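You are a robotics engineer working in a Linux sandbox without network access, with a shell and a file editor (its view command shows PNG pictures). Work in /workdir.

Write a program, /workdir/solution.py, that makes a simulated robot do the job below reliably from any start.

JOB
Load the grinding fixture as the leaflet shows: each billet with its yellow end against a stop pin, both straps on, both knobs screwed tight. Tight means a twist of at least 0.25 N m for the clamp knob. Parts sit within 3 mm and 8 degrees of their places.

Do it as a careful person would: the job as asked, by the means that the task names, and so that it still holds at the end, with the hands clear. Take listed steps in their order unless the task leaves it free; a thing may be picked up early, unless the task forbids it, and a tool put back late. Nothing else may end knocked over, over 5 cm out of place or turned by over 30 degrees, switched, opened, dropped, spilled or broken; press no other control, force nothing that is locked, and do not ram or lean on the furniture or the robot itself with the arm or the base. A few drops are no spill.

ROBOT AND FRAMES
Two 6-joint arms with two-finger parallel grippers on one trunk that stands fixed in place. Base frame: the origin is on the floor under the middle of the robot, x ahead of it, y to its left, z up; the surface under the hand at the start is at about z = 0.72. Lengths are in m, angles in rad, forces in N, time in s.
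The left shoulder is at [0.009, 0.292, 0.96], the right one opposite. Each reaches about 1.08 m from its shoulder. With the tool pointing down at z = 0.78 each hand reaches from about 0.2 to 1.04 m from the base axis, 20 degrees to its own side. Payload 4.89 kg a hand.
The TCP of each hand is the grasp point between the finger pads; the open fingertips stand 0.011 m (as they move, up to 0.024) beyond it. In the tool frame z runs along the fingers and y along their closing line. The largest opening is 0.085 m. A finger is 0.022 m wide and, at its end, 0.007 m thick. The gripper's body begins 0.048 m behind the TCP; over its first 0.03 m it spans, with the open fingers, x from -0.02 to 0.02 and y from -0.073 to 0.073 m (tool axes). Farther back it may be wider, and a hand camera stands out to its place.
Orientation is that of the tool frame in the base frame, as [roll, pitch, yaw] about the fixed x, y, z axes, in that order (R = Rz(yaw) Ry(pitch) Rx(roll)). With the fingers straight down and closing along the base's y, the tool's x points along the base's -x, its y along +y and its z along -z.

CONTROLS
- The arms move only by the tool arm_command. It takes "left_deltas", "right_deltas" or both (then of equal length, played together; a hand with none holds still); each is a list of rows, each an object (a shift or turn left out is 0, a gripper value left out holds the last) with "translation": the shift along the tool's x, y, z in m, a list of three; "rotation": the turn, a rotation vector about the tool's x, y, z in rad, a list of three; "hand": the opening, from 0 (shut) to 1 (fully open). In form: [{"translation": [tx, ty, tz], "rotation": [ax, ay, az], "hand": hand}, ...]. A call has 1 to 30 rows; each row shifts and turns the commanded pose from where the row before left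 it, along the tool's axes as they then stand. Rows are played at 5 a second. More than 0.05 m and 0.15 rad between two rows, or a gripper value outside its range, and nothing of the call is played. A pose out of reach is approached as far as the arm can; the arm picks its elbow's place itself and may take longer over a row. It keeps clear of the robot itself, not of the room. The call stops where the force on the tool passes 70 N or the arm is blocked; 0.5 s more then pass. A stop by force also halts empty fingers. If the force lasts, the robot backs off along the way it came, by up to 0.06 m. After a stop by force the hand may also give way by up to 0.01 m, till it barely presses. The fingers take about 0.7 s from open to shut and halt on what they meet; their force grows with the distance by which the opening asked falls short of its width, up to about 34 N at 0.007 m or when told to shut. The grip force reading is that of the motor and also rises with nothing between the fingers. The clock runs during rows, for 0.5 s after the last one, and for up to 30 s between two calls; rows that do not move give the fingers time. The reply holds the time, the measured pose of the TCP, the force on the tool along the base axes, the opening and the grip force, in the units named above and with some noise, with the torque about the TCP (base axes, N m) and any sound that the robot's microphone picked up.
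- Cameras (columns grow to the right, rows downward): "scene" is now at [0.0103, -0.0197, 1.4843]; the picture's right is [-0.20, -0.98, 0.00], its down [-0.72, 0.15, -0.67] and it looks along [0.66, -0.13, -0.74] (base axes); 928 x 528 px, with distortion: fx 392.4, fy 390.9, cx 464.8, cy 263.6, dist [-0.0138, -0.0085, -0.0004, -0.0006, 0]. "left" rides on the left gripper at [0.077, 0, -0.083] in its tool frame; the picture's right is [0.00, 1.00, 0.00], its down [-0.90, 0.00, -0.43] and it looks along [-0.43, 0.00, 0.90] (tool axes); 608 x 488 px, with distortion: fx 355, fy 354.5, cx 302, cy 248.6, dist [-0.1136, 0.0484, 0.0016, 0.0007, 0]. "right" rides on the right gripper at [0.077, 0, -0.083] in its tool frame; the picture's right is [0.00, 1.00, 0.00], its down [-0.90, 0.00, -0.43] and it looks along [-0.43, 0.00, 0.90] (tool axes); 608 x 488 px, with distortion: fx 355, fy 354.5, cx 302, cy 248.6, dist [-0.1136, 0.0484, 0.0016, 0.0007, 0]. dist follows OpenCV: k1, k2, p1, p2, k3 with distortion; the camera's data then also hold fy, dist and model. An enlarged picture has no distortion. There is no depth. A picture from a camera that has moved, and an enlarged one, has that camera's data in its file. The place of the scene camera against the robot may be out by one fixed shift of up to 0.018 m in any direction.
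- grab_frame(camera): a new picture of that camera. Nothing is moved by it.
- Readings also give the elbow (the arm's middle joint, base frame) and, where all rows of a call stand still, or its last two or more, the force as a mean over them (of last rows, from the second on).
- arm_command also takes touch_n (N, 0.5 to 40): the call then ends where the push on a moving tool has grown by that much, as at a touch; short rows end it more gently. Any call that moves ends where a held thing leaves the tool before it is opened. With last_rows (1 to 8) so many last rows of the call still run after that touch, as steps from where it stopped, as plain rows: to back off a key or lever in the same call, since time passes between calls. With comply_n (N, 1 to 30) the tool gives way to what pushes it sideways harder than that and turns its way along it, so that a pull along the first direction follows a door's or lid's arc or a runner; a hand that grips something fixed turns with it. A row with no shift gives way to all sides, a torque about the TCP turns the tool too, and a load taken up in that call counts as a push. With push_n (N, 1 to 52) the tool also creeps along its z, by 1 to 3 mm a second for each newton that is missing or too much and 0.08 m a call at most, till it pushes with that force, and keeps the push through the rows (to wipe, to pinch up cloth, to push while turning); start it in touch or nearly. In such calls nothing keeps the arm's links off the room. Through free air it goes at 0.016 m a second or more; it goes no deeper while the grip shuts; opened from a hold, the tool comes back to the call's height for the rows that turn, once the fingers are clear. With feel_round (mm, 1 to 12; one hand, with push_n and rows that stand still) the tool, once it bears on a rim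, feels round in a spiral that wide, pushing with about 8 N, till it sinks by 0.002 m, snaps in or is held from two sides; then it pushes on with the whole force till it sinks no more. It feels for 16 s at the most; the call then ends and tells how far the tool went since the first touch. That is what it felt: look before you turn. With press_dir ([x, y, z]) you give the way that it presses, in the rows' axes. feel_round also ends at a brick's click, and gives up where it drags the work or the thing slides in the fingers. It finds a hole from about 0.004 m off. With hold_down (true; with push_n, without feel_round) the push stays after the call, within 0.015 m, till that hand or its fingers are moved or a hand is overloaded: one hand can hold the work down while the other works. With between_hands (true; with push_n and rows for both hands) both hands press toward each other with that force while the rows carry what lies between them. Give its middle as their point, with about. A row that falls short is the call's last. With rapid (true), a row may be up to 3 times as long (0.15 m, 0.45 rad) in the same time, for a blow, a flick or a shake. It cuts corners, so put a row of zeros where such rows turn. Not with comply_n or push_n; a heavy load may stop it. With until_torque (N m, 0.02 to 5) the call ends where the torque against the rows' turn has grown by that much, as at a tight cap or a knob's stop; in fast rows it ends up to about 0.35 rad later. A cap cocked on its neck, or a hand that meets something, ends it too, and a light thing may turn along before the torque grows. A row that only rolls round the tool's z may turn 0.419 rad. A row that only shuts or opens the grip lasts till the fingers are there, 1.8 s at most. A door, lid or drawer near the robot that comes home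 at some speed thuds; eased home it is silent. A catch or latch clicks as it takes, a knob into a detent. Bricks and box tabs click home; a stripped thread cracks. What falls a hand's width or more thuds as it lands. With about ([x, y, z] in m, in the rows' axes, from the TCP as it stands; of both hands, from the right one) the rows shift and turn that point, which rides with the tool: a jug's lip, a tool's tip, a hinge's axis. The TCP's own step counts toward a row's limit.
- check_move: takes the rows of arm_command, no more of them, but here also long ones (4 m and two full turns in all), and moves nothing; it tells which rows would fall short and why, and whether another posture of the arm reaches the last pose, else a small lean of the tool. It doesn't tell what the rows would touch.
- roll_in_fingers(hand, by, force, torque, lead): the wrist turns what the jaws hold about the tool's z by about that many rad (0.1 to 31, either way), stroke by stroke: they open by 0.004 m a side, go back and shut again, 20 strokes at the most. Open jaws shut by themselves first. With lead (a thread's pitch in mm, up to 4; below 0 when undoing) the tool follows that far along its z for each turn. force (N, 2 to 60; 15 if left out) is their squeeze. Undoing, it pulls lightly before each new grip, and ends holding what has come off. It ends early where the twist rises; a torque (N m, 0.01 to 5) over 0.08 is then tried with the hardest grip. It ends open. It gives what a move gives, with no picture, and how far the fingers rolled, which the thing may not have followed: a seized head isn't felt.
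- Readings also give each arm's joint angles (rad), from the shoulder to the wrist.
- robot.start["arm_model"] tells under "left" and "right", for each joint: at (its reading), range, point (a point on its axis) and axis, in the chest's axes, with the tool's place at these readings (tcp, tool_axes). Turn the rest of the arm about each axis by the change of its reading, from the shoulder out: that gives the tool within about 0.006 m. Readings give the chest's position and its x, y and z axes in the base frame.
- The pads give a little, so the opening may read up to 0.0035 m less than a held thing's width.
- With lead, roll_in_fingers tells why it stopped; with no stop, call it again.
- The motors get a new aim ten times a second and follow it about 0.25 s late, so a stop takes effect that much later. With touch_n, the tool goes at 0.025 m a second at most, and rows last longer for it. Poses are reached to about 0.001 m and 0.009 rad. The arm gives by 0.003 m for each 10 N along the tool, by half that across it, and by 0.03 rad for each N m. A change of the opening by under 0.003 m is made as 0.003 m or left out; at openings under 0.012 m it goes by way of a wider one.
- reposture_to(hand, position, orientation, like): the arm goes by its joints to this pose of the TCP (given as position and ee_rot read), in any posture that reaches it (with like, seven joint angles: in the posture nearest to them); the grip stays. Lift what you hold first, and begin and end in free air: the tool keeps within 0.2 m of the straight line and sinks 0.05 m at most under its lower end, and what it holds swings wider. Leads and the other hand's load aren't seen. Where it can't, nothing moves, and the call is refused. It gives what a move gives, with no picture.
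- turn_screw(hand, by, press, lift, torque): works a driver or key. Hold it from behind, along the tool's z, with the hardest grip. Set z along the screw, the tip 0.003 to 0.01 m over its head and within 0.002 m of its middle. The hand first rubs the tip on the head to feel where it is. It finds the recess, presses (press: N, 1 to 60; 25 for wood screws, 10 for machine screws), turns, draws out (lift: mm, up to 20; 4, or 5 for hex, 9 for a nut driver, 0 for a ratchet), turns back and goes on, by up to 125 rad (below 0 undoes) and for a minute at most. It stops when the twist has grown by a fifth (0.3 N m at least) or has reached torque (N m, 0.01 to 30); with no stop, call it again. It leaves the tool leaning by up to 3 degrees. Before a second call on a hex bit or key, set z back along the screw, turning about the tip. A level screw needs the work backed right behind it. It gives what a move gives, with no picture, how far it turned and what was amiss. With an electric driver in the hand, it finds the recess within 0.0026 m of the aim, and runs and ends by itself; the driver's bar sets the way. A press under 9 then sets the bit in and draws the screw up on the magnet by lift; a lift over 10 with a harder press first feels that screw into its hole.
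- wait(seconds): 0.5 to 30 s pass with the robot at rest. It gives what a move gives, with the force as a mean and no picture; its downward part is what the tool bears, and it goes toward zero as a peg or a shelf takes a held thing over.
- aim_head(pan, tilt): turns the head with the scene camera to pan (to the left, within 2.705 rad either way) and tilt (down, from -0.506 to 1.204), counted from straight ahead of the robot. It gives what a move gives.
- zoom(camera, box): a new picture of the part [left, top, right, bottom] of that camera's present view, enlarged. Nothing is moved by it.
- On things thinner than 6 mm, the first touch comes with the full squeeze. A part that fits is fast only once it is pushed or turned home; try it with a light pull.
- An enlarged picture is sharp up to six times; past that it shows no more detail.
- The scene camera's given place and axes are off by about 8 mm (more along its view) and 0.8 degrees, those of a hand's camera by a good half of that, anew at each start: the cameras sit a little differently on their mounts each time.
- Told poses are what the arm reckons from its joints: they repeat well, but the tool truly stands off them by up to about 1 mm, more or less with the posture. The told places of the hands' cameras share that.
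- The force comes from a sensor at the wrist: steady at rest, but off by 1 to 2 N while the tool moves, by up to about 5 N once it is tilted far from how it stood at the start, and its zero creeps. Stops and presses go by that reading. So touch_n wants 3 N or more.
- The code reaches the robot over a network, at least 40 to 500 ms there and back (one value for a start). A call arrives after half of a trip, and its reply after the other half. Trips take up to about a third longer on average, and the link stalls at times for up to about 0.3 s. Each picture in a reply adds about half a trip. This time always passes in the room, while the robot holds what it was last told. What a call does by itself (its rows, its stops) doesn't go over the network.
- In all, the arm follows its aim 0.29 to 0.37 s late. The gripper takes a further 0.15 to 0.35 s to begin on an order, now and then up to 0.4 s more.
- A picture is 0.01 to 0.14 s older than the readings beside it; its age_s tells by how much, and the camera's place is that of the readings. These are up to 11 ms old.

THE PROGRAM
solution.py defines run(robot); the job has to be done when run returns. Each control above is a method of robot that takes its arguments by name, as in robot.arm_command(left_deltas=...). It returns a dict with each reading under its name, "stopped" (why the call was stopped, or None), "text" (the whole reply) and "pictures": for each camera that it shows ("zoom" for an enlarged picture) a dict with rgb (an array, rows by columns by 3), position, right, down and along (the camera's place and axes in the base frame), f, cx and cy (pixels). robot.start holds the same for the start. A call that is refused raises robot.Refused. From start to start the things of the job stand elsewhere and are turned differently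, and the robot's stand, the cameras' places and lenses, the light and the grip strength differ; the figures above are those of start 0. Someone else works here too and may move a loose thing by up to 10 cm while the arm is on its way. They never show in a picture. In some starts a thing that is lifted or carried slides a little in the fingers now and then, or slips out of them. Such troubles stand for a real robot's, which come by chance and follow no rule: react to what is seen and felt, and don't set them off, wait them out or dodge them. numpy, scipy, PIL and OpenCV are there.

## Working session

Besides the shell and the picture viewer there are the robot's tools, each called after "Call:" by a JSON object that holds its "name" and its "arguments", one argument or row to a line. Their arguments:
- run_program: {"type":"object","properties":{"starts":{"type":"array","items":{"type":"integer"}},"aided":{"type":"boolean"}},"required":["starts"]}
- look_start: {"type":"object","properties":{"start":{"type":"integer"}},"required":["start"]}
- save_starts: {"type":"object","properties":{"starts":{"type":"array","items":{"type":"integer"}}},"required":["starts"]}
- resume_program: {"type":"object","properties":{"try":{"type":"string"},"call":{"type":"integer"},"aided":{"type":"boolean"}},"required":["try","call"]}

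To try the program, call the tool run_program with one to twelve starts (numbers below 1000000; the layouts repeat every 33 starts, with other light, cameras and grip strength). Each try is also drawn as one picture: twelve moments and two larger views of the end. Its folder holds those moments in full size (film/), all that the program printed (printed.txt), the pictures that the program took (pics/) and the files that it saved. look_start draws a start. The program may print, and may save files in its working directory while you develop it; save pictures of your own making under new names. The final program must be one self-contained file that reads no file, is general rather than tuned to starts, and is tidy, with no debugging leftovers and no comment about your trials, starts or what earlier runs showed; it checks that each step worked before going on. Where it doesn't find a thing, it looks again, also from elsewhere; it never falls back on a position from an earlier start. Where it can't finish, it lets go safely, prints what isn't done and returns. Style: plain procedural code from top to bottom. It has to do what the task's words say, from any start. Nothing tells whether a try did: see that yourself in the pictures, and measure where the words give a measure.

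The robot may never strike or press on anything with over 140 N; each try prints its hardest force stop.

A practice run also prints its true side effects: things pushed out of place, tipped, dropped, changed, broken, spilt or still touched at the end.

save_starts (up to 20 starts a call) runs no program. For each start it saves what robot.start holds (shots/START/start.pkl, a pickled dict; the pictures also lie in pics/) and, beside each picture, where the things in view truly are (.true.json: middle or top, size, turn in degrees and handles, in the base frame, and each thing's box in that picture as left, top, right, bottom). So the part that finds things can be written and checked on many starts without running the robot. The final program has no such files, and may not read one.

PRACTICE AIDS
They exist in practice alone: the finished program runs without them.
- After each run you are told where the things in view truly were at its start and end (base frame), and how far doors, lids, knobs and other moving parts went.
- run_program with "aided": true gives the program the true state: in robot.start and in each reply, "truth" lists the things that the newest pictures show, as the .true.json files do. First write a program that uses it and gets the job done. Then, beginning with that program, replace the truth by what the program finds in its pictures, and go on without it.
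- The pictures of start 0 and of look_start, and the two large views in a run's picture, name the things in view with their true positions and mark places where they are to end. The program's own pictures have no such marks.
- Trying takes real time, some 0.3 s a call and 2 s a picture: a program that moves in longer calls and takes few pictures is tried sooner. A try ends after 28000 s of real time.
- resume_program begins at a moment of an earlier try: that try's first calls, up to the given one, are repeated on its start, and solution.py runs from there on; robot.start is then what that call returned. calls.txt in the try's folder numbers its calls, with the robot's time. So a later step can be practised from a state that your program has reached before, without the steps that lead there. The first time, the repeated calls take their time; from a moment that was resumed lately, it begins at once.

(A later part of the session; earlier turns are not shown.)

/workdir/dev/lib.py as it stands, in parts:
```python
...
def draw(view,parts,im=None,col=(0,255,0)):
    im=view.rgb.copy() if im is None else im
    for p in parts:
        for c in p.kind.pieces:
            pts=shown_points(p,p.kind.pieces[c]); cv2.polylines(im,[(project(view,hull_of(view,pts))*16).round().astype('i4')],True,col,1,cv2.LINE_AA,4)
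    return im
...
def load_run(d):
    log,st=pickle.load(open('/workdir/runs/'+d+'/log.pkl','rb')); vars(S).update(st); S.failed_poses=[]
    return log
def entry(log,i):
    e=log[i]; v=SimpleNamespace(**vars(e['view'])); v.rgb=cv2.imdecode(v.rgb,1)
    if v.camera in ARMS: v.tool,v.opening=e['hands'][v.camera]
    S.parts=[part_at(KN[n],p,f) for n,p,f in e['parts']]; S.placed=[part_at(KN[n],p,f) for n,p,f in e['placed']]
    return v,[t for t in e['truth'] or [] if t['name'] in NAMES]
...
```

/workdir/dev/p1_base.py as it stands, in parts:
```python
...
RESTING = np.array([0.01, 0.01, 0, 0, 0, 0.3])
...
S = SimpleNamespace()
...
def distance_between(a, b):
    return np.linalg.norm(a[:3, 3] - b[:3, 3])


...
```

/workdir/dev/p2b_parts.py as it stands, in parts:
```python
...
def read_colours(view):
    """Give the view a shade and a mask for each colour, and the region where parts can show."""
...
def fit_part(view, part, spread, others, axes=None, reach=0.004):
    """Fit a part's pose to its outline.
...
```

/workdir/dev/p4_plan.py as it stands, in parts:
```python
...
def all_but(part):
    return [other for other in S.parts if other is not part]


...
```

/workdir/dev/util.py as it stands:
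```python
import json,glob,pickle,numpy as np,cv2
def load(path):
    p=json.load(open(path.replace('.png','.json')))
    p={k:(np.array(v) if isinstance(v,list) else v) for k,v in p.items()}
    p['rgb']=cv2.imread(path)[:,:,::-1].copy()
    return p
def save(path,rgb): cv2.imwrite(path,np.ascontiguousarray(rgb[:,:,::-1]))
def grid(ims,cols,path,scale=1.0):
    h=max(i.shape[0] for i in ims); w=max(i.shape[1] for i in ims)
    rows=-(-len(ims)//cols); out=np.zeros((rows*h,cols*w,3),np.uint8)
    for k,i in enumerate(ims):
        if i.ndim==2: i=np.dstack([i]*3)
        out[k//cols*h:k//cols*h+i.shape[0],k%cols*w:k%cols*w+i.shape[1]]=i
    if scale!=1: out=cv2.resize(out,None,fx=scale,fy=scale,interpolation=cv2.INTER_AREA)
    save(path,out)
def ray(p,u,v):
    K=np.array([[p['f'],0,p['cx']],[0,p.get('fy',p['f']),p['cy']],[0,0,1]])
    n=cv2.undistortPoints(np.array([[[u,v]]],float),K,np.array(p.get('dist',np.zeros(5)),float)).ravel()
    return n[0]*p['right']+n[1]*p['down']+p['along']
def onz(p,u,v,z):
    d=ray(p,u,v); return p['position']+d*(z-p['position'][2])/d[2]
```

Call:
{"name": "run_program", "arguments": {
  "starts": [0,2,4,1,3,5,6,7,8,10,11,13],
  "aided": true
}}

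```text
start 0: the program ran to its end; ended at 899 s after 280 calls; force stops 0; side effects: none; picture: runs/014_start0/film.png
truly, at the start (base frame, m): stop pin middle [0.699, -0.323, 0.745], turned -135.0 degrees; short billet middle [0.885, 0.214, 0.736], turned -30.0 degrees; stop pin middle [0.668, -0.354, 0.745], turned -135.0 degrees; short billet middle [0.901, 0.1, 0.736], turned -121.0 degrees; stop pin middle [0.637, -0.385, 0.745], turned -135.0 degrees; short billet middle [1.06, 0.082, 0.736], turned 26.0 degrees; stop pin middle [0.573, -0.428, 0.741], turned -132.0 degrees; short billet middle [0.986, 0.047, 0.736], turned -164.0 degrees; clamp strap middle [0.561, -0.247, 0.73], turned -124.0 degrees; clamp strap middle [0.579, -0.313, 0.73], turned -129.0 degrees; clamp knob middle [0.631, -0.079, 0.733], turned -87.0 degrees; clamp knob middle [0.517, -0.192, 0.733], turned 156.0 degrees
truly, at the end (base frame, m): stop pin middle [0.822, -0.123, 0.747], turned -88.0 degrees; short billet middle [0.745, -0.142, 0.756], turned -135.0 degrees; stop pin middle [0.728, -0.216, 0.747], turned -85.0 degrees; short billet middle [0.699, -0.188, 0.756], turned -135.0 degrees; short billet middle [0.838, -0.049, 0.756], turned -135.0 degrees; short billet middle [0.793, -0.094, 0.756], turned -135.0 degrees; clamp strap middle [0.726, -0.168, 0.777], turned -135.0 degrees; clamp strap middle [0.819, -0.075, 0.777], turned -135.0 degrees; clamp knob middle [0.819, -0.075, 0.8], turned -127.0 degrees; clamp knob middle [0.725, -0.168, 0.8], turned 128.0 degrees
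The fixture is loaded and both knobs are tight.
end sim 898 real 1138 calls 280

start 2: the program ran to its end; ended at 888 s after 281 calls; force stops 0; side effects: none; picture: runs/014_start2/film.png
truly, at the start (base frame, m): stop pin middle [0.735, -0.217, 0.745], turned -135.0 degrees; short billet middle [0.825, 0.248, 0.736], turned -14.0 degrees; stop pin middle [0.704, -0.248, 0.745], turned -135.0 degrees; short billet middle [0.787, 0.154, 0.736], turned -128.0 degrees; stop pin middle [0.672, -0.279, 0.745], turned -135.0 degrees; short billet middle [1.01, 0.201, 0.736], turned 52.0 degrees; stop pin middle [0.649, -0.41, 0.741], turned -118.0 degrees; short billet middle [1.043, 0.025, 0.736], turned -168.0 degrees; clamp strap middle [0.586, -0.095, 0.73], turned 101.0 degrees; clamp strap middle [0.624, -0.24, 0.73], turned -128.0 degrees; clamp knob middle [0.642, 0.044, 0.733], turned 89.0 degrees; clamp knob middle [0.531, -0.185, 0.733], turned 76.0 degrees
truly, at the end (base frame, m): stop pin middle [0.902, 0.028, 0.747], turned -120.0 degrees; short billet middle [0.873, 0.057, 0.756], turned -135.0 degrees; stop pin middle [0.857, -0.017, 0.747], turned -88.0 degrees; short billet middle [0.828, 0.012, 0.756], turned -135.0 degrees; short billet middle [0.735, -0.081, 0.756], turned -135.0 degrees; stop pin middle [0.763, -0.111, 0.747], turned -58.0 degrees; short billet middle [0.78, -0.036, 0.756], turned -135.0 degrees; clamp strap middle [0.854, 0.033, 0.777], turned -135.0 degrees; clamp strap middle [0.762, -0.062, 0.777], turned -135.0 degrees; clamp knob middle [0.761, -0.062, 0.8], turned 46.0 degrees; clamp knob middle [0.854, 0.031, 0.8], turned 69.0 degrees
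The fixture is loaded and both knobs are tight.
end sim 887 real 1069 calls 281

start 4: the program ran to its end; ended at 916 s after 283 calls; force stops 0; side effects: none; picture: runs/014_start4/film.png
truly, at the start (base frame, m): stop pin middle [0.735, -0.076, 0.745], turned -135.0 degrees; short billet middle [0.928, 0.426, 0.736], turned 66.0 degrees; stop pin middle [0.674, -0.095, 0.741], turned -156.0 degrees; short billet middle [0.843, 0.286, 0.736], turned -151.0 degrees; stop pin middle [0.672, -0.138, 0.745], turned -135.0 degrees; short billet middle [1.067, 0.316, 0.736], turned 59.0 degrees; stop pin middle [0.641, -0.169, 0.745], turned -135.0 degrees; short billet middle [1.07, 0.209, 0.736], turned -114.0 degrees; clamp strap middle [0.627, 0.064, 0.73], turned -102.0 degrees; clamp strap middle [0.597, -0.073, 0.73], turned 14.0 degrees; clamp knob middle [0.731, 0.207, 0.733], turned 172.0 degrees; clamp knob middle [0.534, 0.006, 0.733], turned -153.0 degrees
truly, at the end (base frame, m): stop pin middle [0.809, 0.076, 0.747], turned -106.0 degrees; short billet middle [0.733, 0.061, 0.756], turned -134.0 degrees; stop pin middle [0.902, 0.17, 0.747], turned -130.0 degrees; short billet middle [0.78, 0.106, 0.756], turned -135.0 degrees; stop pin middle [0.764, 0.032, 0.747], turned -109.0 degrees; short billet middle [0.828, 0.154, 0.756], turned -135.0 degrees; stop pin middle [0.857, 0.124, 0.747], turned -59.0 degrees; short billet middle [0.873, 0.199, 0.756], turned -135.0 degrees; clamp strap middle [0.854, 0.172, 0.777], turned 45.0 degrees; clamp strap middle [0.761, 0.08, 0.777], turned 45.0 degrees; clamp knob middle [0.761, 0.079, 0.8], turned 137.0 degrees; clamp knob middle [0.854, 0.173, 0.8], turned -158.0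 degrees
The fixture is loaded and both knobs are tight.
end sim 915 real 1124 calls 283

start 1: the program ran to its end; ended at 849 s after 275 calls; force stops 0; side effects: none; picture: runs/014_start1/film.png
truly, at the start (base frame, m): stop pin middle [0.664, -0.146, 0.745], turned -135.0 degrees; short billet middle [0.939, 0.342, 0.736], turned -135.0 degrees; stop pin middle [0.633, -0.177, 0.745], turned -135.0 degrees; short billet middle [0.85, 0.329, 0.736], turned 124.0 degrees; stop pin middle [0.602, -0.209, 0.745], turned -135.0 degrees; short billet middle [1.007, 0.285, 0.736], turned 56.0 degrees; stop pin middle [0.571, -0.24, 0.745], turned -135.0 degrees; short billet middle [0.962, 0.208, 0.736], turned -116.0 degrees; clamp strap middle [0.502, 0.055, 0.73], turned -163.0 degrees; clamp strap middle [0.484, -0.102, 0.73], turned 32.0 degrees; clamp knob middle [0.558, 0.131, 0.733], turned 80.0 degrees; clamp knob middle [0.408, -0.071, 0.733], turned -109.0 degrees
truly, at the end (base frame, m): stop pin middle [0.786, 0.054, 0.747], turned -109.0 degrees; short billet middle [0.757, 0.082, 0.756], turned -135.0 degrees; stop pin middle [0.739, 0.006, 0.747], turned -109.0 degrees; short billet middle [0.803, 0.128, 0.756], turned -135.0 degrees; short billet middle [0.71, 0.035, 0.756], turned -135.0 degrees; stop pin middle [0.693, -0.04, 0.747], turned -84.0 degrees; short billet middle [0.664, -0.011, 0.756], turned -135.0 degrees; clamp strap middle [0.784, 0.102, 0.777], turned -135.0 degrees; clamp strap middle [0.691, 0.009, 0.777], turned 45.0 degrees; clamp knob middle [0.783, 0.102, 0.8], turned 39.0 degrees; clamp knob middle [0.69, 0.008, 0.8], turned -145.0 degrees
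Trying again: the billet isn't in the fingers
The fixture is loaded and both knobs are tight.
end sim 848 real 1108 calls 275

start 3: the program ran to its end; ended at 950 s after 283 calls; force stops 0; side effects: none; picture: runs/014_start3/film.png
truly, at the start (base frame, m): stop pin middle [0.735, -0.217, 0.745], turned -135.0 degrees; short billet middle [0.816, 0.258, 0.736], turned -123.0 degrees; stop pin middle [0.704, -0.248, 0.745], turned -135.0 degrees; short billet middle [0.883, 0.181, 0.736], turned -130.0 degrees; stop pin middle [0.673, -0.279, 0.745], turned -135.0 degrees; short billet middle [0.944, 0.242, 0.736], turned 48.0 degrees; stop pin middle [0.641, -0.31, 0.745], turned -135.0 degrees; short billet middle [0.972, -0.009, 0.736], turned 162.0 degrees; clamp strap middle [0.587, -0.149, 0.73], turned -119.0 degrees; clamp strap middle [0.622, -0.244, 0.73], turned -148.0 degrees; clamp knob middle [0.735, 0.044, 0.733], turned 1.0 degrees; clamp knob middle [0.489, -0.067, 0.733], turned -100.0 degrees
truly, at the end (base frame, m): stop pin middle [0.902, 0.028, 0.747], turned -119.0 degrees; short billet middle [0.78, -0.036, 0.756], turned -135.0 degrees; stop pin middle [0.857, -0.016, 0.747], turned -86.0 degrees; short billet middle [0.874, 0.058, 0.756], turned -135.0 degrees; stop pin middle [0.809, -0.065, 0.747], turned -87.0 degrees; short billet middle [0.735, -0.081, 0.756], turned -135.0 degrees; stop pin middle [0.764, -0.11, 0.747], turned -84.0 degrees; short billet middle [0.828, 0.012, 0.756], turned -135.0 degrees; clamp strap middle [0.854, 0.03, 0.777], turned 45.0 degrees; clamp strap middle [0.762, -0.062, 0.777], turned -135.0 degrees; clamp knob middle [0.854, 0.031, 0.8], turned -35.0 degrees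; clamp knob middle [0.761, -0.062, 0.8], turned -141.0 degrees
The fixture is loaded and both knobs are tight.
end sim 949 real 1179 calls 283

start 5: the program ran to its end; ended at 2299 s after 460 calls; force stops 0; side effects: none; picture: runs/014_start5/film.png
truly, at the start (base frame, m): stop pin middle [0.699, -0.181, 0.745], turned -135.0 degrees; short billet middle [0.914, 0.344, 0.736], turned -152.0 degrees; stop pin middle [0.632, -0.209, 0.741], turned 31.0 degrees; short billet middle [0.877, 0.235, 0.736], turned -172.0 degrees; stop pin middle [0.637, -0.244, 0.745], turned -135.0 degrees; short billet middle [0.983, 0.27, 0.736], turned 36.0 degrees; stop pin middle [0.564, -0.195, 0.741], turned -156.0 degrees; short billet middle [1.009, 0.088, 0.736], turned -170.0 degrees; clamp strap middle [0.545, -0.06, 0.73], turned -147.0 degrees; clamp strap middle [0.599, -0.098, 0.73], turned -135.0 degrees; clamp knob middle [0.71, 0.066, 0.733], turned 114.0 degrees; clamp knob middle [0.452, -0.048, 0.733], turned 98.0 degrees
truly, at the end (base frame, m): stop pin middle [0.774, -0.029, 0.747], turned -105.0 degrees; short billet middle [0.7, -0.045, 0.756], turned -135.0 degrees; stop pin middle [0.867, 0.064, 0.747], turned 19.0 degrees; short billet middle [0.792, 0.047, 0.756], turned -135.0 degrees; stop pin middle [0.729, -0.074, 0.747], turned -150.0 degrees; short billet middle [0.744, 0.001, 0.756], turned -135.0 degrees; stop pin middle [0.821, 0.019, 0.747], turned -128.0 degrees; short billet middle [0.838, 0.093, 0.756], turned -135.0 degrees; clamp strap middle [0.819, 0.067, 0.783], turned -133.0 degrees; clamp strap middle [0.727, -0.026, 0.777], turned 45.0 degrees; clamp knob middle [0.71, 0.066, 0.733], turned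 114.0 degrees; clamp knob middle [0.819, 0.067, 0.806], turned 74.0 degrees; leaflet middle [1.078, -0.106, 0.853], turned -130.0 degrees
Trying again: the left hand didn't get where it should (stopped in row 10 (left hand): the held thing left the tool; the commanded pose is now the measured one)
Trying again: the strap isn't in the fingers
Trying again: the right hand didn't get where it should (stopped in row 4 (right hand): the held thing left the tool; the commanded pose is now the measured one)
Stopped: not every knob is in its place. Not done: knobs
end sim 2299 real 2503 calls 460

start 6: the program ran to its end; ended at 913 s after 296 calls; force stops 0; side effects: none; picture: runs/014_start6/film.png
truly, at the start (base frame, m): stop pin middle [0.817, -0.181, 0.726], turned 11.0 degrees; short billet middle [0.95, 0.323, 0.736], turned -128.0 degrees; stop pin middle [0.674, -0.242, 0.741], turned 99.0 degrees; short billet middle [0.812, 0.146, 0.736], turned -134.0 degrees; stop pin middle [0.673, -0.279, 0.745], turned -135.0 degrees; short billet middle [1.047, 0.252, 0.736], turned 73.0 degrees; stop pin middle [0.724, -0.347, 0.741], turned -59.0 degrees; short billet middle [1.041, 0.129, 0.736], turned -127.0 degrees; clamp strap middle [0.627, -0.026, 0.73], turned -125.0 degrees; clamp strap middle [0.596, -0.197, 0.73], turned -162.0 degrees; clamp knob middle [0.565, 0.011, 0.733], turned -41.0 degrees; clamp knob middle [0.468, -0.169, 0.733], turned -56.0 degrees
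truly, at the end (base frame, m): stop pin middle [0.902, 0.028, 0.747], turned 71.0 degrees; short billet middle [0.874, 0.058, 0.756], turned -135.0 degrees; stop pin middle [0.764, -0.11, 0.747], turned 96.0 degrees; short billet middle [0.828, 0.012, 0.756], turned -135.0 degrees; stop pin middle [0.857, -0.017, 0.747], turned -84.0 degrees; short billet middle [0.78, -0.036, 0.756], turned -135.0 degrees; short billet middle [0.735, -0.081, 0.756], turned -135.0 degrees; clamp strap middle [0.854, 0.032, 0.777], turned -135.0 degrees; clamp strap middle [0.762, -0.062, 0.777], turned -135.0 degrees; clamp knob middle [0.854, 0.031, 0.8], turned -66.0 degrees; clamp knob middle [0.761, -0.062, 0.8], turned -97.0 degrees
The fixture is loaded and both knobs are tight.
end sim 912 real 1200 calls 296

start 7: the program ran to its end; ended at 830 s after 253 calls; force stops 0; side effects: none; picture: runs/014_start7/film.png
truly, at the start (base frame, m): stop pin middle [0.823, -0.134, 0.745], turned -90.0 degrees; short billet middle [0.652, 0.375, 0.736], turned -115.0 degrees; stop pin middle [0.823, -0.178, 0.745], turned -90.0 degrees; short billet middle [0.671, 0.242, 0.736], turned -62.0 degrees; stop pin middle [0.823, -0.222, 0.745], turned -90.0 degrees; short billet middle [0.743, 0.378, 0.736], turned 86.0 degrees; stop pin middle [0.823, -0.266, 0.745], turned -90.0 degrees; short billet middle [0.862, 0.212, 0.736], turned -70.0 degrees; clamp strap middle [0.634, -0.051, 0.73], turned -123.0 degrees; clamp strap middle [0.768, -0.221, 0.73], turned -94.0 degrees; clamp knob middle [0.623, -0.162, 0.733], turned -126.0 degrees; clamp knob middle [0.635, -0.315, 0.733], turned -118.0 degrees
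truly, at the end (base frame, m): stop pin middle [0.768, 0.026, 0.747], turned -13.0 degrees; short billet middle [0.727, 0.026, 0.756], turned -90.0 degrees; stop pin middle [0.768, 0.158, 0.747], turned -42.0 degrees; short billet middle [0.727, 0.094, 0.756], turned -90.0 degrees; stop pin middle [0.768, -0.038, 0.747], turned 13.0 degrees; short billet middle [0.727, -0.038, 0.756], turned -90.0 degrees; stop pin middle [0.768, 0.094, 0.747], turned -13.0 degrees; short billet middle [0.727, 0.158, 0.756], turned -90.0 degrees; clamp strap middle [0.733, 0.126, 0.777], turned -90.0 degrees; clamp strap middle [0.733, -0.005, 0.777], turned -90.0 degrees; clamp knob middle [0.732, 0.126, 0.8], turned -140.0 degrees; clamp knob middle [0.732, -0.006, 0.8], turned -140.0 degrees; finger nut middle [0.608, 0.605, 0.727], turned -90.0 degrees; finger nut middle [0.608, 0.675, 0.727], turned -90.0 degrees
The fixture is loaded and both knobs are tight.
end sim 829 real 1040 calls 253

start 8: the program ran to its end; ended at 1041 s after 387 calls; force stops 0; side effects: gf knob1 on the floor; picture: runs/014_start8/film.png
truly, at the start (base frame, m): stop pin middle [0.699, -0.111, 0.745], turned -135.0 degrees; short billet middle [0.846, 0.39, 0.736], turned -128.0 degrees; stop pin middle [0.668, -0.142, 0.745], turned -135.0 degrees; short billet middle [0.859, 0.286, 0.736], turned -53.0 degrees; stop pin middle [0.637, -0.173, 0.745], turned -135.0 degrees; short billet middle [0.996, 0.339, 0.736], turned 69.0 degrees; stop pin middle [0.606, -0.204, 0.745], turned -135.0 degrees; short billet middle [1.043, 0.163, 0.736], turned -141.0 degrees; clamp strap middle [0.562, 0.063, 0.73], turned -133.0 degrees; clamp strap middle [0.602, -0.113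, 0.73], turned -125.0 degrees; clamp knob middle [0.656, 0.161, 0.733], turned -40.0 degrees; clamp knob middle [0.521, -0.038, 0.733], turned -105.0 degrees
truly, at the end (base frame, m): stop pin middle [0.773, 0.041, 0.747], turned -108.0 degrees; short billet middle [0.7, 0.025, 0.756], turned -135.0 degrees; stop pin middle [0.728, -0.004, 0.747], turned -109.0 degrees; short billet middle [0.793, 0.118, 0.756], turned -135.0 degrees; short billet middle [0.838, 0.164, 0.756], turned -135.0 degrees; stop pin middle [0.821, 0.089, 0.747], turned -160.0 degrees; short billet middle [0.745, 0.07, 0.756], turned -134.0 degrees; clamp strap middle [0.82, 0.137, 0.777], turned -135.0 degrees; clamp strap middle [0.726, 0.044, 0.777], turned -136.0 degrees; clamp knob middle [0.725, 0.044, 0.8], turned -82.0 degrees; clamp knob middle [-0.481, 0.689, 0.021], turned 154.0 degrees
Trying again: a billet is no longer where it was
Trying again: a billet is no longer where it was
Trying again: a billet is no longer where it was
end sim 1040 real 1273 calls 387

start 10: the program ran to its end; ended at 864 s after 250 calls; force stops 0; side effects: none; picture: runs/014_start10/film.png
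truly, at the start (base frame, m): stop pin middle [0.735, -0.076, 0.745], turned -135.0 degrees; short billet middle [1.001, 0.393, 0.736], turned -159.0 degrees; stop pin middle [0.704, -0.107, 0.745], turned -135.0 degrees; short billet middle [0.863, 0.377, 0.736], turned -66.0 degrees; stop pin middle [0.672, -0.138, 0.745], turned -135.0 degrees; short billet middle [0.913, 0.297, 0.736], turned 28.0 degrees; stop pin middle [0.641, -0.169, 0.745], turned -135.0 degrees; short billet middle [0.999, 0.137, 0.736], turned -133.0 degrees; clamp strap middle [0.613, 0.076, 0.73], turned -141.0 degrees; clamp strap middle [0.578, -0.047, 0.73], turned -169.0 degrees; clamp knob middle [0.585, 0.158, 0.733], turned -99.0 degrees; clamp knob middle [0.439, 0.003, 0.733], turned 14.0 degrees
truly, at the end (base frame, m): stop pin middle [0.902, 0.169, 0.747], turned -58.0 degrees; short billet middle [0.874, 0.199, 0.756], turned -135.0 degrees; stop pin middle [0.764, 0.031, 0.747], turned -109.0 degrees; short billet middle [0.735, 0.06, 0.756], turned -135.0 degrees; stop pin middle [0.857, 0.125, 0.747], turned -58.0 degrees; short billet middle [0.829, 0.154, 0.756], turned -135.0 degrees; stop pin middle [0.809, 0.076, 0.747], turned -58.0 degrees; short billet middle [0.78, 0.105, 0.756], turned -134.0 degrees; clamp strap middle [0.76, 0.079, 0.777], turned -135.0 degrees; clamp strap middle [0.854, 0.173, 0.777], turned -135.0 degrees; clamp knob middle [0.854, 0.173, 0.8], turned -144.0 degrees; clamp knob middle [0.761, 0.079, 0.8], turned -9.0 degrees
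The fixture is loaded and both knobs are tight.
end sim 863 real 1047 calls 250

start 11: the program ran to its end; ended at 865 s after 279 calls; force stops 0; side effects: none; picture: runs/014_start11/film.png
truly, at the start (base frame, m): stop pin middle [0.735, -0.076, 0.745], turned -135.0 degrees; short billet middle [1.008, 0.422, 0.736], turned -113.0 degrees; stop pin middle [0.704, -0.107, 0.745], turned -135.0 degrees; short billet middle [0.758, 0.316, 0.736], turned 156.0 degrees; stop pin middle [0.672, -0.138, 0.745], turned -135.0 degrees; short billet middle [1.087, 0.293, 0.736], turned 23.0 degrees; stop pin middle [0.641, -0.169, 0.745], turned -135.0 degrees; short billet middle [0.945, 0.32, 0.736], turned -157.0 degrees; clamp strap middle [0.629, 0.055, 0.73], turned -99.0 degrees; clamp strap middle [0.653, -0.039, 0.73], turned -148.0 degrees; clamp knob middle [0.658, 0.199, 0.733], turned 11.0 degrees; clamp knob middle [0.581, 0.13, 0.733], turned -147.0 degrees
truly, at the end (base frame, m): stop pin middle [0.902, 0.17, 0.747], turned -59.0 degrees; short billet middle [0.828, 0.153, 0.756], turned -135.0 degrees; stop pin middle [0.764, 0.031, 0.747], turned -107.0 degrees; short billet middle [0.78, 0.106, 0.756], turned -135.0 degrees; stop pin middle [0.857, 0.124, 0.747], turned -58.0 degrees; short billet middle [0.735, 0.06, 0.756], turned -135.0 degrees; stop pin middle [0.809, 0.076, 0.747], turned -58.0 degrees; short billet middle [0.873, 0.199, 0.756], turned -135.0 degrees; clamp strap middle [0.855, 0.173, 0.777], turned 45.0 degrees; clamp strap middle [0.76, 0.078, 0.777], turned -135.0 degrees; clamp knob middle [0.761, 0.079, 0.8], turned -38.0 degrees; clamp knob middle [0.854, 0.173, 0.8], turned 173.0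 degrees
Trying again: the left hand didn't get where it should (stopped in row 7 (left hand): the held thing left the tool; the commanded pose is now the measured one)
The fixture is loaded and both knobs are tight.
end sim 864 real 1097 calls 279

start 13: the program ran to its end; ended at 886 s after 266 calls; force stops 0; side effects: none; picture: runs/014_start13/film.png
truly, at the start (base frame, m): stop pin middle [0.601, -0.076, 0.741], turned 5.0 degrees; short billet middle [0.821, 0.425, 0.736], turned -108.0 degrees; stop pin middle [0.566, -0.127, 0.741], turned 36.0 degrees; short billet middle [0.701, 0.236, 0.736], turned -113.0 degrees; stop pin middle [0.566, -0.173, 0.745], turned -135.0 degrees; short billet middle [1.006, 0.26, 0.736], turned 45.0 degrees; stop pin middle [0.573, -0.275, 0.741], turned -29.0 degrees; short billet middle [0.821, 0.278, 0.736], turned 152.0 degrees; clamp strap middle [0.447, -0.053, 0.73], turned -150.0 degrees; clamp strap middle [0.5, -0.106, 0.73], turned -164.0 degrees; clamp knob middle [0.544, 0.032, 0.733], turned -54.0 degrees; clamp knob middle [0.485, 0.07, 0.733], turned -166.0 degrees; leaflet middle [0.849, -0.115, 0.853], turned -125.0 degrees
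truly, at the end (base frame, m): stop pin middle [0.657, -0.004, 0.747], turned 45.0 degrees; short billet middle [0.674, 0.07, 0.756], turned -135.0 degrees; stop pin middle [0.796, 0.135, 0.747], turned 111.0 degrees; short billet middle [0.629, 0.025, 0.756], turned -135.0 degrees; stop pin middle [0.703, 0.042, 0.747], turned -109.0 degrees; short billet middle [0.767, 0.163, 0.756], turned -135.0 degrees; stop pin middle [0.751, 0.089, 0.747], turned 19.0 degrees; short billet middle [0.722, 0.118, 0.756], turned -135.0 degrees; clamp strap middle [0.655, 0.045, 0.777], turned -135.0 degrees; clamp strap middle [0.748, 0.138, 0.777], turned -135.0 degrees; clamp knob middle [0.748, 0.137, 0.8], turned 177.0 degrees; clamp knob middle [0.655, 0.044, 0.8], turned 145.0 degrees
The fixture is loaded and both knobs are tight.
end sim 885 real 1080 calls 266
```

```bash
cd /workdir/runs; grep -E "^   *[0-9N]|SURVEY|PLAN|TROUBLE|PRINT|hold|measure " 014_start5/trace.txt | grep -vE "^ +[0-9.]+ +#" | cut -c1-215 | awk '/SURVEY strap/ {p=1} p' | head -50; echo; grep -E "^   *[0-9N]|SURVEY|PLAN|TROUBLE|PRINT|hold|measure " 014_start8/trace.txt | grep -vE "^ +[0-9.]+ +#" | cut -c1-215 | awk '/SURVEY billet/ {p=1} p' | grep -E "PLAN|PRINT|measure|hold|SURVEY" | head -70
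```

```text
  435.4 SURVEY strap filled [] parts 12 
           None strap [0.2166, -0.1034, 0.0102] z1.00 sh 0.93 fill 0.94 err [0.2, -0.8, 0.0] yaw -147.0/33 tilt 0/0 
           None strap [0.205, -0.0386, 0.0102] z1.00 sh 0.89 fill 0.95 err [0.4, -0.3, 0.0] yaw -135.0/45 tilt 0/0
  435.4 PLAN ('right', 'strap', [0.2166, -0.1034, 0.0102], '->', 1, [0.066, 0.0, 0.057], 'cost 0.2', 'tilt 0', 'skew 0', 'open 0.044', 'stretch 0.490')
  443.9   measure strap [0.2166, -0.1038, 0.0102] z1.00 sh 1.00 fill 1.00 err [0.0, -0.6, 0.0] yaw -147.0/33 tilt 0/0 moved 0.0003
  453.7 PRINT Trying again: the strap isn't in the fingers
  457.6 SURVEY strap filled [] parts 12 
           None strap [0.2859, -0.1012, 0.0102] z1.00 sh 0.90 fill 0.94 err [0.0, -0.5, 0.0] yaw -148.0/32 tilt 0/0 
           None strap [0.205, -0.0386, 0.0102] z1.00 sh 0.89 fill 0.94 err [0.4, -0.2, 0.0] yaw -135.0/45 tilt 0/0
  457.6 PLAN ('right', 'strap', [0.2859, -0.1012, 0.0102], '->', 1, [0.066, 0.0, 0.057], 'cost 0.2', 'tilt 0', 'skew 0', 'open 0.044', 'stretch 0.420')
  463.8   measure strap [0.2863, -0.1019, 0.0102] z1.00 sh 1.00 fill 0.99 err [-0.7, -0.3, 0.0] yaw -148.0/32 tilt 0/0 moved 0.0008
  473.4 TROUBLE in carry the right hand didn't get where it should (stopped in row 4 (right hand): the held thing left the tool; the commanded pose is now the measured one)
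  473.4 TROUBLE in put_in_place the right hand didn't get where it should (stopped in row 4 (right hand): the held thing left the tool; the commanded pose is now the measured one)
  476.7 PRINT Trying again: the right hand didn't get where it should (stopped in row 4 (right hand): the held thing left the tool; the commanded pose is now the measured one)
  498.6 SEARCH done
  498.6 SURVEY strap filled [] parts 12 
           None strap [0.2047, -0.0387, 0.0102] z1.00 sh 0.97 fill 0.92 err [0.6, -0.0, 0.0] yaw -135.0/45 tilt 0/0 
           None strap [0.2469, -0.1326, 0.0102] z1.00 sh 1.00 fill 0.96 err [4.2, 1.3, -0.0] yaw -159.0/21 tilt 180/0
  498.6 PLAN ('right', 'strap', [0.2469, -0.1326, 0.0102], '->', 0, [-0.066, 0.0, 0.057], 'cost 0.6', 'tilt 0', 'skew 0', 'open 0.044', 'stretch 0.455')
  503.3   measure strap [0.2516, -0.1354, 0.0102] z1.00 sh 0.87 fill 0.87 err [-1.1, -0.1, 0.0] yaw -159.0/21 tilt 180/0 moved 0.0055
  503.3 PLAN ('right', 'strap', [0.2516, -0.1354, 0.0102], '->', 0, [-0.066, 0.0, 0.057], 'cost 0.6', 'tilt 0', 'skew 0', 'open 0.044', 'stretch 0.450')
  505.6   measure strap [0.2524, -0.1356, 0.0102] z1.00 sh 0.87 fill 0.86 err [-1.8, -0.6, 0.0] yaw -159.0/21 tilt 180/0 moved 0.0009
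  517.6   hold False strap [-0.0658, 0.0002, 0.1018] z1.00 sh 0.00 fill 0.00 err [-1.2, -1.4, -3.4] yaw -135.0/45 tilt 180/2 sh 1.00 vs hold [-0.0003, 0.0, 0.0036] 2.0 deg
  523.1   lower True [0.0001, 0.0005, 0.004]
  531.3 SURVEY strap filled [0] parts 12 
           0 strap [-0.0667, 0.0004, 0.057] z1.00 sh 0.91 fill 0.99 err [-0.5, 0.0, -6.2] yaw -135.0/-135 tilt 180/0 
           None strap [0.205, -0.0386, 0.0102] z1.00 sh 0.88 fill 0.94 err [0.4, -0.3, 0.0] yaw -135.0/45 tilt 0/0
  531.3 PLAN ('right', 'strap', [0.205, -0.0386, 0.0102], '->', 1, [0.066, 0.0, 0.057], 'cost 0.8', 'tilt 19', 'skew 0', 'open 0.044', 'stretch 0.604')
  537.2   measure strap [0.2057, -0.0389, 0.0102] z1.00 sh 1.00 fill 0.99 err [-0.2, -0.6, 0.0] yaw -135.0/45 tilt 0/0 moved 0.0007
  545.9 TROUBLE in carry the right hand didn't get where it should (stopped in row 5 (right hand): the held thing left the tool; the commanded pose is now the measured one)
  545.9 TROUBLE in put_in_place the right hand didn't get where it should (stopped in row 5 (right hand): the held thing left the tool; the commanded pose is now the measured one)
  549.0 PRINT Trying again: the right hand didn't get where it should (stopped in row 5 (right hand): the held thing left the tool; the commanded pose is now the measured one)
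  552.9 SURVEY strap filled [0] parts 12 
           0 strap [-0.0667, 0.0003, 0.057] z1.00 sh 0.91 fill 0.99 err [-0.5, 0.1, -6.2] yaw -135.0/-135 tilt 180/0 
           None strap [0.2051, -0.038, 0.0102] z1.00 sh 0.89 fill 0.94 err [-0.2, 0.2, -0.0] yaw -135.0/45 tilt 0/0
  552.9 PLAN ('right', 'strap', [0.2051, -0.038, 0.0102], '->', 1, [0.066, 0.0, 0.057], 'cost 0.9', 'tilt 0', 'skew 0', 'open 0.044', 'stretch 0.515')
  559.2   measure strap [0.2057, -0.0381, 0.0102] z1.00 sh 1.00 fill 1.00 err [-0.7, -0.1, -0.0] yaw -135.0/45 tilt 0/0 moved 0.0006
  572.9   hold False strap [0.0675, -0.0004, 0.1083] z1.00 sh 0.00 fill 0.00 err [-0.6, 0.4, 1.1] yaw 45.0/-134 tilt 0/1 sh 1.00 vs hold [-0.0017, -0.0006, -0.0022] 1.1 deg
  578.6   lower True [-0.0006, 0.0001, 0.0011]
  586.3 SURVEY strap filled [0, 1] parts 12 
           0 strap [-0.0667, 0.0004, 0.057] z1.00 sh 0.90 fill 0.99 err [-0.5, 0.0, -6.2] yaw -135.0/-135 tilt 180/0 
           1 strap [0.0648, 0.001, 0.057] z1.00 sh 0.88 fill 0.99 err [-0.7, -0.7, -0.2] yaw 45.0/-135 tilt 0/0
  586.3 SURVEY knob filled [] parts 12 
           None knob [0.2644, -0.1954, 0.0132] z1.00 sh 1.00 fill 1.00 err [-0.7, -0.9, 0.0] yaw 95.0/6 tilt 0/0 
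           None knob [0.0114, -0.0766, 0.0132] z1.00 sh 1.00 fill 1.00 err [-1.2, -0.1, -0.0] yaw 114.0/23 tilt 0/0
  586.3 PLAN ('left', 'knob', [0.2644, -0.1954, 0.0132], '->', 0, [-0.0689, 0.0006, 0.0896], 'cost 0.0', 'tilt 0', 'skew 0', 'open 0.059', 'stretch 0.479')
  593.8   measure knob [0.2618, -0.1945, 0.0132] z1.00 sh 1.00 fill 1.00 err [1.8, 0.3, 0.0] yaw 95.0/5 tilt 0/0 moved 0.0028
  606.0   hold False knob [-0.0695, 0.0007, 0.1093] z1.00 sh 0.00 fill 0.00 err [0.7, 0.8, -0.9] yaw 120.0/30 tilt 0/1 sh 1.00 vs hold [0.0, 0.0, 0.0] 0.0 deg
  616.5   lower True [0.0015, 0.0002, -0.0008]
  687.7 SURVEY knob filled [0] parts 12 

  201.3 SURVEY billet filled [] parts 12 
  201.3 PLAN ('left', 'billet', [-0.2012, -0.076, 0.0162], '->', 1, [-0.0355, -0.0058, 0.0363], 'cost 1.0', 'tilt 0', 'skew 0', 'open 0.051', 'stretch 0.690')
  212.2   measure billet [-0.2009, -0.0776, 0.0162] z1.00 sh 0.99 fill 1.00 err [-0.1, 0.8, 0.5] yaw -53.0/-53 tilt 0/0 moved 0.0016
  223.0   hold False billet [-0.0361, -0.0853, 0.0577] z1.00 sh 0.00 fill 0.00 err [0.7, -1.0, 0.1] yaw -135.0/-135 tilt 0/0 sh 0.94 vs hold [0.0, 0.0, 0.0] 0.0 deg
  250.6 SURVEY billet filled [1] parts 12 
  250.6 PLAN ('left', 'billet', [-0.2654, -0.1592, 0.0162], '->', 3, [0.0965, -0.0055, 0.0363], 'cost 1.0', 'tilt 0', 'skew 0', 'open 0.051', 'stretch 0.664')
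  257.9   measure billet [-0.2652, -0.1604, 0.0162] z1.00 sh 1.00 fill 1.00 err [-0.0, 0.9, 0.5] yaw -128.0/-128 tilt 0/0 moved 0.0012
  269.7   hold False billet [0.0963, -0.0865, 0.0571] z1.00 sh 0.00 fill 0.00 err [-1.0, 0.4, 0.4] yaw -135.0/-135 tilt 0/0 sh 0.89 vs hold [0.0, 0.0, 0.0] 0.0 deg
  290.8 SURVEY billet filled [1, 3] parts 12 
  290.8 PLAN ('left', 'billet', [-0.3346, -0.0168, 0.0162], '->', None, [-0.3, -0.1, 0.0165], 'cost 2.2', 'tilt 19', 'skew 0', 'open 0.051', 'stretch 0.755')
  298.8   measure billet [-0.335, -0.0182, 0.0162] z1.00 sh 0.95 fill 1.00 err [-0.2, 0.4, 0.5] yaw 69.0/69 tilt 0/0 moved 0.0015
  308.1   hold False billet [-0.2999, -0.1003, 0.0371] z1.00 sh 0.00 fill 0.00 err [-0.9, -0.2, 1.4] yaw 90.0/90 tilt 0/0 sh 0.96 vs hold [0.0, 0.0, 0.0] 0.0 deg
  318.7 SURVEY billet filled [1, 3] parts 12 
  318.7 PLAN ('left', 'billet', [-0.3013, -0.0985, 0.0162], '->', 0, [-0.0995, -0.0059, 0.0363], 'cost 1.3', 'tilt 0', 'skew 0', 'open 0.051', 'stretch 0.764')
  325.9   measure billet [-0.3013, -0.1004, 0.0162] z1.00 sh 0.97 fill 1.00 err [-0.1, 0.8, 0.5] yaw 90.0/90 tilt 0/0 moved 0.0019
  338.1   hold False billet [-0.0997, -0.0867, 0.057] z1.00 sh 0.00 fill 0.00 err [-0.2, -0.2, 0.3] yaw -135.0/-135 tilt 0/0 sh 1.00 vs hold [0.0, 0.0, 0.0] 0.0 deg
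  359.6 SURVEY billet filled [0, 1, 3] parts 12 
  359.6 PLAN ('left', 'billet', [-0.2439, 0.1411, 0.0162], '->', None, [-0.18, -0.1, 0.0165], 'cost 3.1', 'tilt 45', 'skew 0', 'open 0.051', 'stretch 0.787')
  367.5 TROUBLE in measure a billet is no longer where it was
  370.9 PRINT Trying again: a billet is no longer where it was
  375.6 SURVEY billet filled [0, 1, 3] parts 12 
  375.6 PLAN ('left', 'billet', [-0.2439, 0.1411, 0.0162], '->', None, [-0.18, -0.1, 0.0165], 'cost 3.1', 'tilt 45', 'skew 0', 'open 0.051', 'stretch 0.774')
  383.4 TROUBLE in measure a billet is no longer where it was
  387.1 PRINT Trying again: a billet is no longer where it was
  406.1 SURVEY billet filled [0, 1, 3] parts 12 
  406.1 PLAN ('left', 'billet', [-0.2458, 0.141, 0.0162], '->', None, [-0.18, -0.1, 0.0165], 'cost 3.2', 'tilt 32', 'skew 0', 'open 0.051', 'stretch 0.799')
  411.8 TROUBLE in measure a billet is no longer where it was
  415.2 PRINT Trying again: a billet is no longer where it was
  420.1 SURVEY billet filled [0, 1, 3] parts 12 
  420.1 PLAN ('left', 'billet', [-0.244, 0.1411, 0.0162], '->', None, [-0.18, -0.1, 0.0165], 'cost 3.7', 'tilt 45', 'skew 0', 'open 0.051', 'stretch 0.800')
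  428.4 TROUBLE in measure a billet is no longer where it was
  432.0 PRINT Trying again: a billet is no longer where it was
  436.9 SURVEY billet filled [0, 1, 3] parts 12 
  436.9 PLAN ('left', 'billet', [-0.2438, 0.141, 0.0162], '->', None, [-0.18, -0.1, 0.0165], 'cost 4.0', 'tilt 32', 'skew 11', 'open 0.058', 'stretch 0.785')
  444.9   measure billet [-0.2445, 0.1399, 0.0162] z1.00 sh 0.79 fill 0.55 err [0.3, 0.5, 0.5] yaw -141.0/-141 tilt 0/0 moved 0.0013
  455.2   hold False billet [-0.1836, -0.0973, 0.0335] z1.00 sh 0.00 fill 0.00 err [4.8, 0.6, -1.2] yaw -90.0/-90 tilt 1/2 sh 0.87 vs hold [-0.0028, 0.0006, 0.0047] 2.1 deg
  465.4 SURVEY billet filled [0, 1, 3] parts 12 
  465.4 PLAN ('left', 'billet', [-0.1777, -0.1011, 0.0162], '->', 2, [0.0325, -0.0057, 0.0363], 'cost 0.9', 'tilt 0', 'skew 0', 'open 0.051', 'stretch 0.650')
  471.8   measure billet [-0.178, -0.1023, 0.0162] z1.00 sh 0.99 fill 1.00 err [0.2, 1.1, 0.5] yaw -90.0/-91 tilt 0/0 moved 0.0013
  482.3   hold False billet [0.0321, -0.0868, 0.0583] z1.00 sh 0.00 fill 0.00 err [0.3, -0.1, -0.4] yaw -135.0/-135 tilt 0/0 sh 0.95 vs hold [0.0, 0.0, 0.0] 0.0 deg
  508.9 SURVEY billet filled [0, 1, 2, 3] parts 12 
  508.9 SURVEY strap filled [] parts 12 
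  508.9 PLAN ('right', 'strap', [0.167, -0.1288, 0.0097], '->', 1, [0.066, 0.0, 0.057], 'cost 0.3', 'tilt 0', 'skew 0', 'open 0.044', 'stretch 0.585')
  518.1   measure strap [0.1681, -0.1291, 0.0097] z1.00 sh 1.00 fill 1.00 err [-0.9, -0.1, 0.0] yaw -133.0/47 tilt 0/0 moved 0.0011
  525.6 TROUBLE in carry the right hand didn't get where it should (stopped in row 5 (right hand): the held thing left the tool; the commanded pose is now the measured one)
  525.6 TROUBLE in put_in_place the right hand didn't get where it should (stopped in row 5 (right hand): the held thing left the tool; the commanded pose is now the measured one)
  528.7 PRINT Trying again: the right hand didn't get where it should (stopped in row 5 (right hand): the held thing left the tool; the commanded pose is now the measured one)
  533.0 SURVEY strap filled [] parts 12 
  533.0 PLAN ('right', 'strap', [0.1669, -0.1382, 0.0097], '->', 0, [-0.066, 0.0, 0.057], 'cost 0.8', 'tilt 19', 'skew 0', 'open 0.044', 'stretch 0.504')
  539.7   measure strap [0.1677, -0.1389, 0.0097] z1.00 sh 1.00 fill 0.99 err [-0.5, 0.1, 0.0] yaw -123.0/57 tilt 0/0 moved 0.0011
  550.5   hold False strap [-0.0652, -0.0012, 0.1066] z1.00 sh 0.00 fill 0.00 err [-1.3, -0.1, 1.0] yaw -135.0/45 tilt 0/0 sh 1.00 vs hold [0.0005, 0.0001, -0.0011] 0.4 deg
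  583.6 SURVEY strap filled [0] parts 12 
  583.6 PLAN ('right', 'strap', [0.2634, 0.0241, 0.0097], '->', 1, [0.066, 0.0, 0.057], 'cost 1.0', 'tilt 19', 'skew 0', 'open 0.044', 'stretch 0.434')
  589.2   measure strap [0.2642, 0.0239, 0.0097] z1.00 sh 1.00 fill 0.99 err [-0.9, -0.3, 0.0] yaw -125.0/55 tilt 0/0 moved 0.0008
  599.6   hold False strap [0.0659, 0.0015, 0.1067] z1.00 sh 0.00 fill 0.00 err [-1.3, -0.5, 1.0] yaw -135.0/45 tilt 0/0 sh 0.96 vs hold [0.0, 0.0, 0.0] 0.0 deg
  613.1 SURVEY strap filled [0, 1] parts 12 
  613.1 SURVEY knob filled [] parts 12 
  613.1 PLAN ('right', 'knob', [0.0326, -0.1318, 0.0127], '->', 1, [0.066, 0.0, 0.089], 'cost 0.0', 'tilt 0', 'skew 0', 'open 0.059', 'stretch 0.722')
  621.1   measure knob [0.0331, -0.1322, 0.0127] z1.00 sh 1.00 fill 1.00 err [-1.4, -0.7, -0.0] yaw -40.0/50 tilt 0/0 moved 0.0007
  631.8   hold False knob [0.0677, 0.0003, 0.1099] z1.00 sh 0.00 fill 0.00 err [-2.4, -0.9, 1.2] yaw -45.0/45 tilt 0/1 sh 0.97 vs hold [0.0015, 0.0001, -0.0012] 1.0 deg
  815.0 SURVEY knob filled [1] parts 12 
  815.0 PLAN ('left', 'knob', [0.2686, -0.0869, 0.0127], '->', 0, [-0.0675, -0.0005, 0.0888], 'cost 0.0', 'tilt 0', 'skew 0', 'open 0.059', 'stretch 0.536')
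  820.9   measure knob [0.2673, -0.0869, 0.0127] z1.00 sh 1.00 fill 1.00 err [-0.4, 1.0, 0.0] yaw -105.0/45 tilt 0/0 moved 0.0012
  833.1 TROUBLE in carry the left hand didn't get where it should (stopped in row 12 (left hand): the held thing left the tool; the commanded pose is now the measured one)
  833.1 TROUBLE in put_in_place the left hand didn't get where it should (stopped in row 12 (left hand): the held thing left the tool; the commanded pose is now the measured one)
  836.5 PRINT Trying again: the left hand didn't get where it should (stopped in row 12 (left hand): the held thing left the tool; the commanded pose is now the measured one)
 1040.4 SURVEY knob filled [1] parts 11 
 1040.4 PLAN None
 1040.4 PRINT Trying again: no knob was found within reach
```

```bash
cd /workdir/runs; for s in 5 8 11; do grep -B2 "held thing left" 014_start$s/trace.txt | grep "#" | cut -c1-150; echo; done; cd ../dev; cat > t_a.py <<'E'
from lib import *
ims=[]
log=load_run('014_start8')
for i,e in enumerate(log):
    if e['ctx']=='measure' and 360<e['t']<450:
        v,tr=entry(log,i); read_colours(v); name,pose=e['extra']; part=[p for p in S.parts if distance_between(p.pose,pose)<1e-9][0]
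        f=fit_part(v,part,RESTING,all_but(part)); print(i,f.share,f.fill)
        if len(ims)<6:
            ims.append(draw(v,[f])); m=v.masks
            ims.append((np.dstack([m['red']+m['yellow']+.5*m['dark'],m['yellow']+.5*m['dark'],m['blue']+.5*m['dark']]).clip(0,1)*255*(0.3+0.7*v.usable[...,None])).astype('u1'))
log=load_run('014_start5')
for i,e in enumerate(log):
    if 476<e['t']<520 and (e['ctx'] in('measure','measure_hold') or e['view'].camera=='scene'):
        v,tr=entry(log,i); ims.append(cv2.resize(v.rgb,(608,344)) if v.camera=='scene' else v.rgb)
util.grid(ims[:12],4,'/tmp/a.png',0.8)
E
python t_a.py
```

```text
  309.9   #144 arm_ l 1  [-0.3289, -0.0298, 0.0341] F [-0.7, 0.9, 1.0] w 0.0328  
  311.6   #145 arm_ l 2  [-0.329, -0.0303, 0.0541] F [0.3, 0.8, -7.2] w 0.0328  
  312.9   #146 arm_ l 17  [-0.2841, -0.0877, 0.0594] F [1.2, -0.6, -1.4] w 0.0 stopped in row 10 (left hand): the held thing left the tool; the comman
  315.8   #147 arm_ l 1  [-0.2842, -0.0877, 0.0595] F [0.6, -0.8, -1.2] w 0.0119  
  317.3   #148 arm_ l 4  [-0.2981, -0.0911, 0.1016] F [0.6, -0.4, -2.1] w 0.0119  
  468.0   #221 arm_ r 1  [0.2867, -0.1012, 0.0327] F [-0.3, 0.4, 0.7] w 0.0261  
  470.2   #222 arm_ r 4  [0.2862, -0.1006, 0.0823] F [-0.4, 0.0, -2.5] w 0.0261  
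  471.9   #223 arm_ r 11  [0.2141, -0.0675, 0.0981] F [-0.2, -0.2, 0.5] w 0.0 stopped in row 4 (right hand): the held thing left the tool; the command
  473.4   #224 arm_ r 1  [0.2141, -0.0675, 0.0981] F [-0.4, -0.2, 0.5] w 0.0119  
  475.1   #225 arm_ r 4  [0.2138, -0.0671, 0.1429] F [-0.1, -0.2, 0.0] w 0.0119  
  538.9   #255 arm_ r 8 {'touch_n': 4.0} [0.1996, -0.0382, 0.033] F [-0.4, 0.3, 1.3] w 0.0435  
  541.4   #256 arm_ r 1  [0.1997, -0.0384, 0.0332] F [-1.4, 0.5, 1.3] w 0.0261  
  543.8   #257 arm_ r 5  [0.1998, -0.0387, 0.1031] F [-0.4, 0.5, 1.1] w 0.0 stopped in row 5 (right hand): the held thing left the tool; the commanded
  545.9   #258 arm_ r 1  [0.1998, -0.0387, 0.1029] F [-0.1, 0.4, 0.8] w 0.0119  
  547.5   #259 arm_ r 3  [0.1851, -0.0387, 0.1453] F [-0.5, 0.0, 0.8] w 0.0119  

  519.7   #244 arm_ r 8 {'touch_n': 4.0} [0.1686, -0.1286, 0.0333] F [0.2, -0.2, 0.0] w 0.0444  
  522.2   #245 arm_ r 1  [0.1685, -0.1287, 0.0334] F [0.3, 0.4, -0.2] w 0.0259  
  523.8   #246 arm_ r 5  [0.1691, -0.129, 0.1021] F [-0.8, 0.8, -0.9] w 0.0 stopped in row 5 (right hand): the held thing left the tool; the commanded
  525.6   #247 arm_ r 1  [0.169, -0.1289, 0.1021] F [0.0, 0.8, -0.3] w 0.012  
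  527.1   #248 arm_ r 4  [0.169, -0.1289, 0.1468] F [0.4, 0.5, -0.4] w 0.012  
  825.1   #310 arm_ l 1  [0.2675, -0.0869, 0.0357] F [0.8, -0.5, -0.3] w 0.0396  
  827.4   #311 arm_ l 8  [0.2673, -0.0874, 0.1457] F [0.7, 0.2, -1.6] w 0.0396  
  830.0   #312 arm_ l 15  [-0.0135, -0.0149, 0.1459] F [0.3, -0.2, -0.6] w 0.0233 stopped in row 12 (left hand): the held thing left the tool; the com
  833.1   #313 arm_ l 1  [-0.0136, -0.015, 0.1459] F [0.2, -0.5, -0.6] w 0.0348  ['heard: thud, thud']
  834.8   #314 arm_ l 4  [-0.0135, -0.015, 0.1905] F [0.4, -0.7, -0.7] w 0.0348  

  238.7   #124 arm_ l 1  [-0.1124, -0.177, 0.0369] F [-0.3, 0.5, 0.1] w 0.0332  
  240.2   #125 arm_ l 1  [-0.1121, -0.1772, 0.0446] F [0.2, -0.8, -6.5] w 0.0332  
  241.2   #126 arm_ l 10  [-0.0597, -0.1273, 0.0696] F [0.4, 0.1, -0.6] w 0.0 stopped in row 7 (left hand): the held thing left the tool; the commande
  243.2   #127 arm_ l 1  [-0.0596, -0.1274, 0.0697] F [0.3, 0.1, -0.5] w 0.0121  
  244.6   #128 arm_ l 4  [-0.0597, -0.1271, 0.1148] F [1.0, -0.5, 0.3] w 0.0121  

51 0.8732394366197183 0.0
54 0.9130434782608695 0.0
58 0.9240506329113924 0.22286022
61 0.9444444444444444 0.0
64 0.7948717948717948 0.5543187
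```

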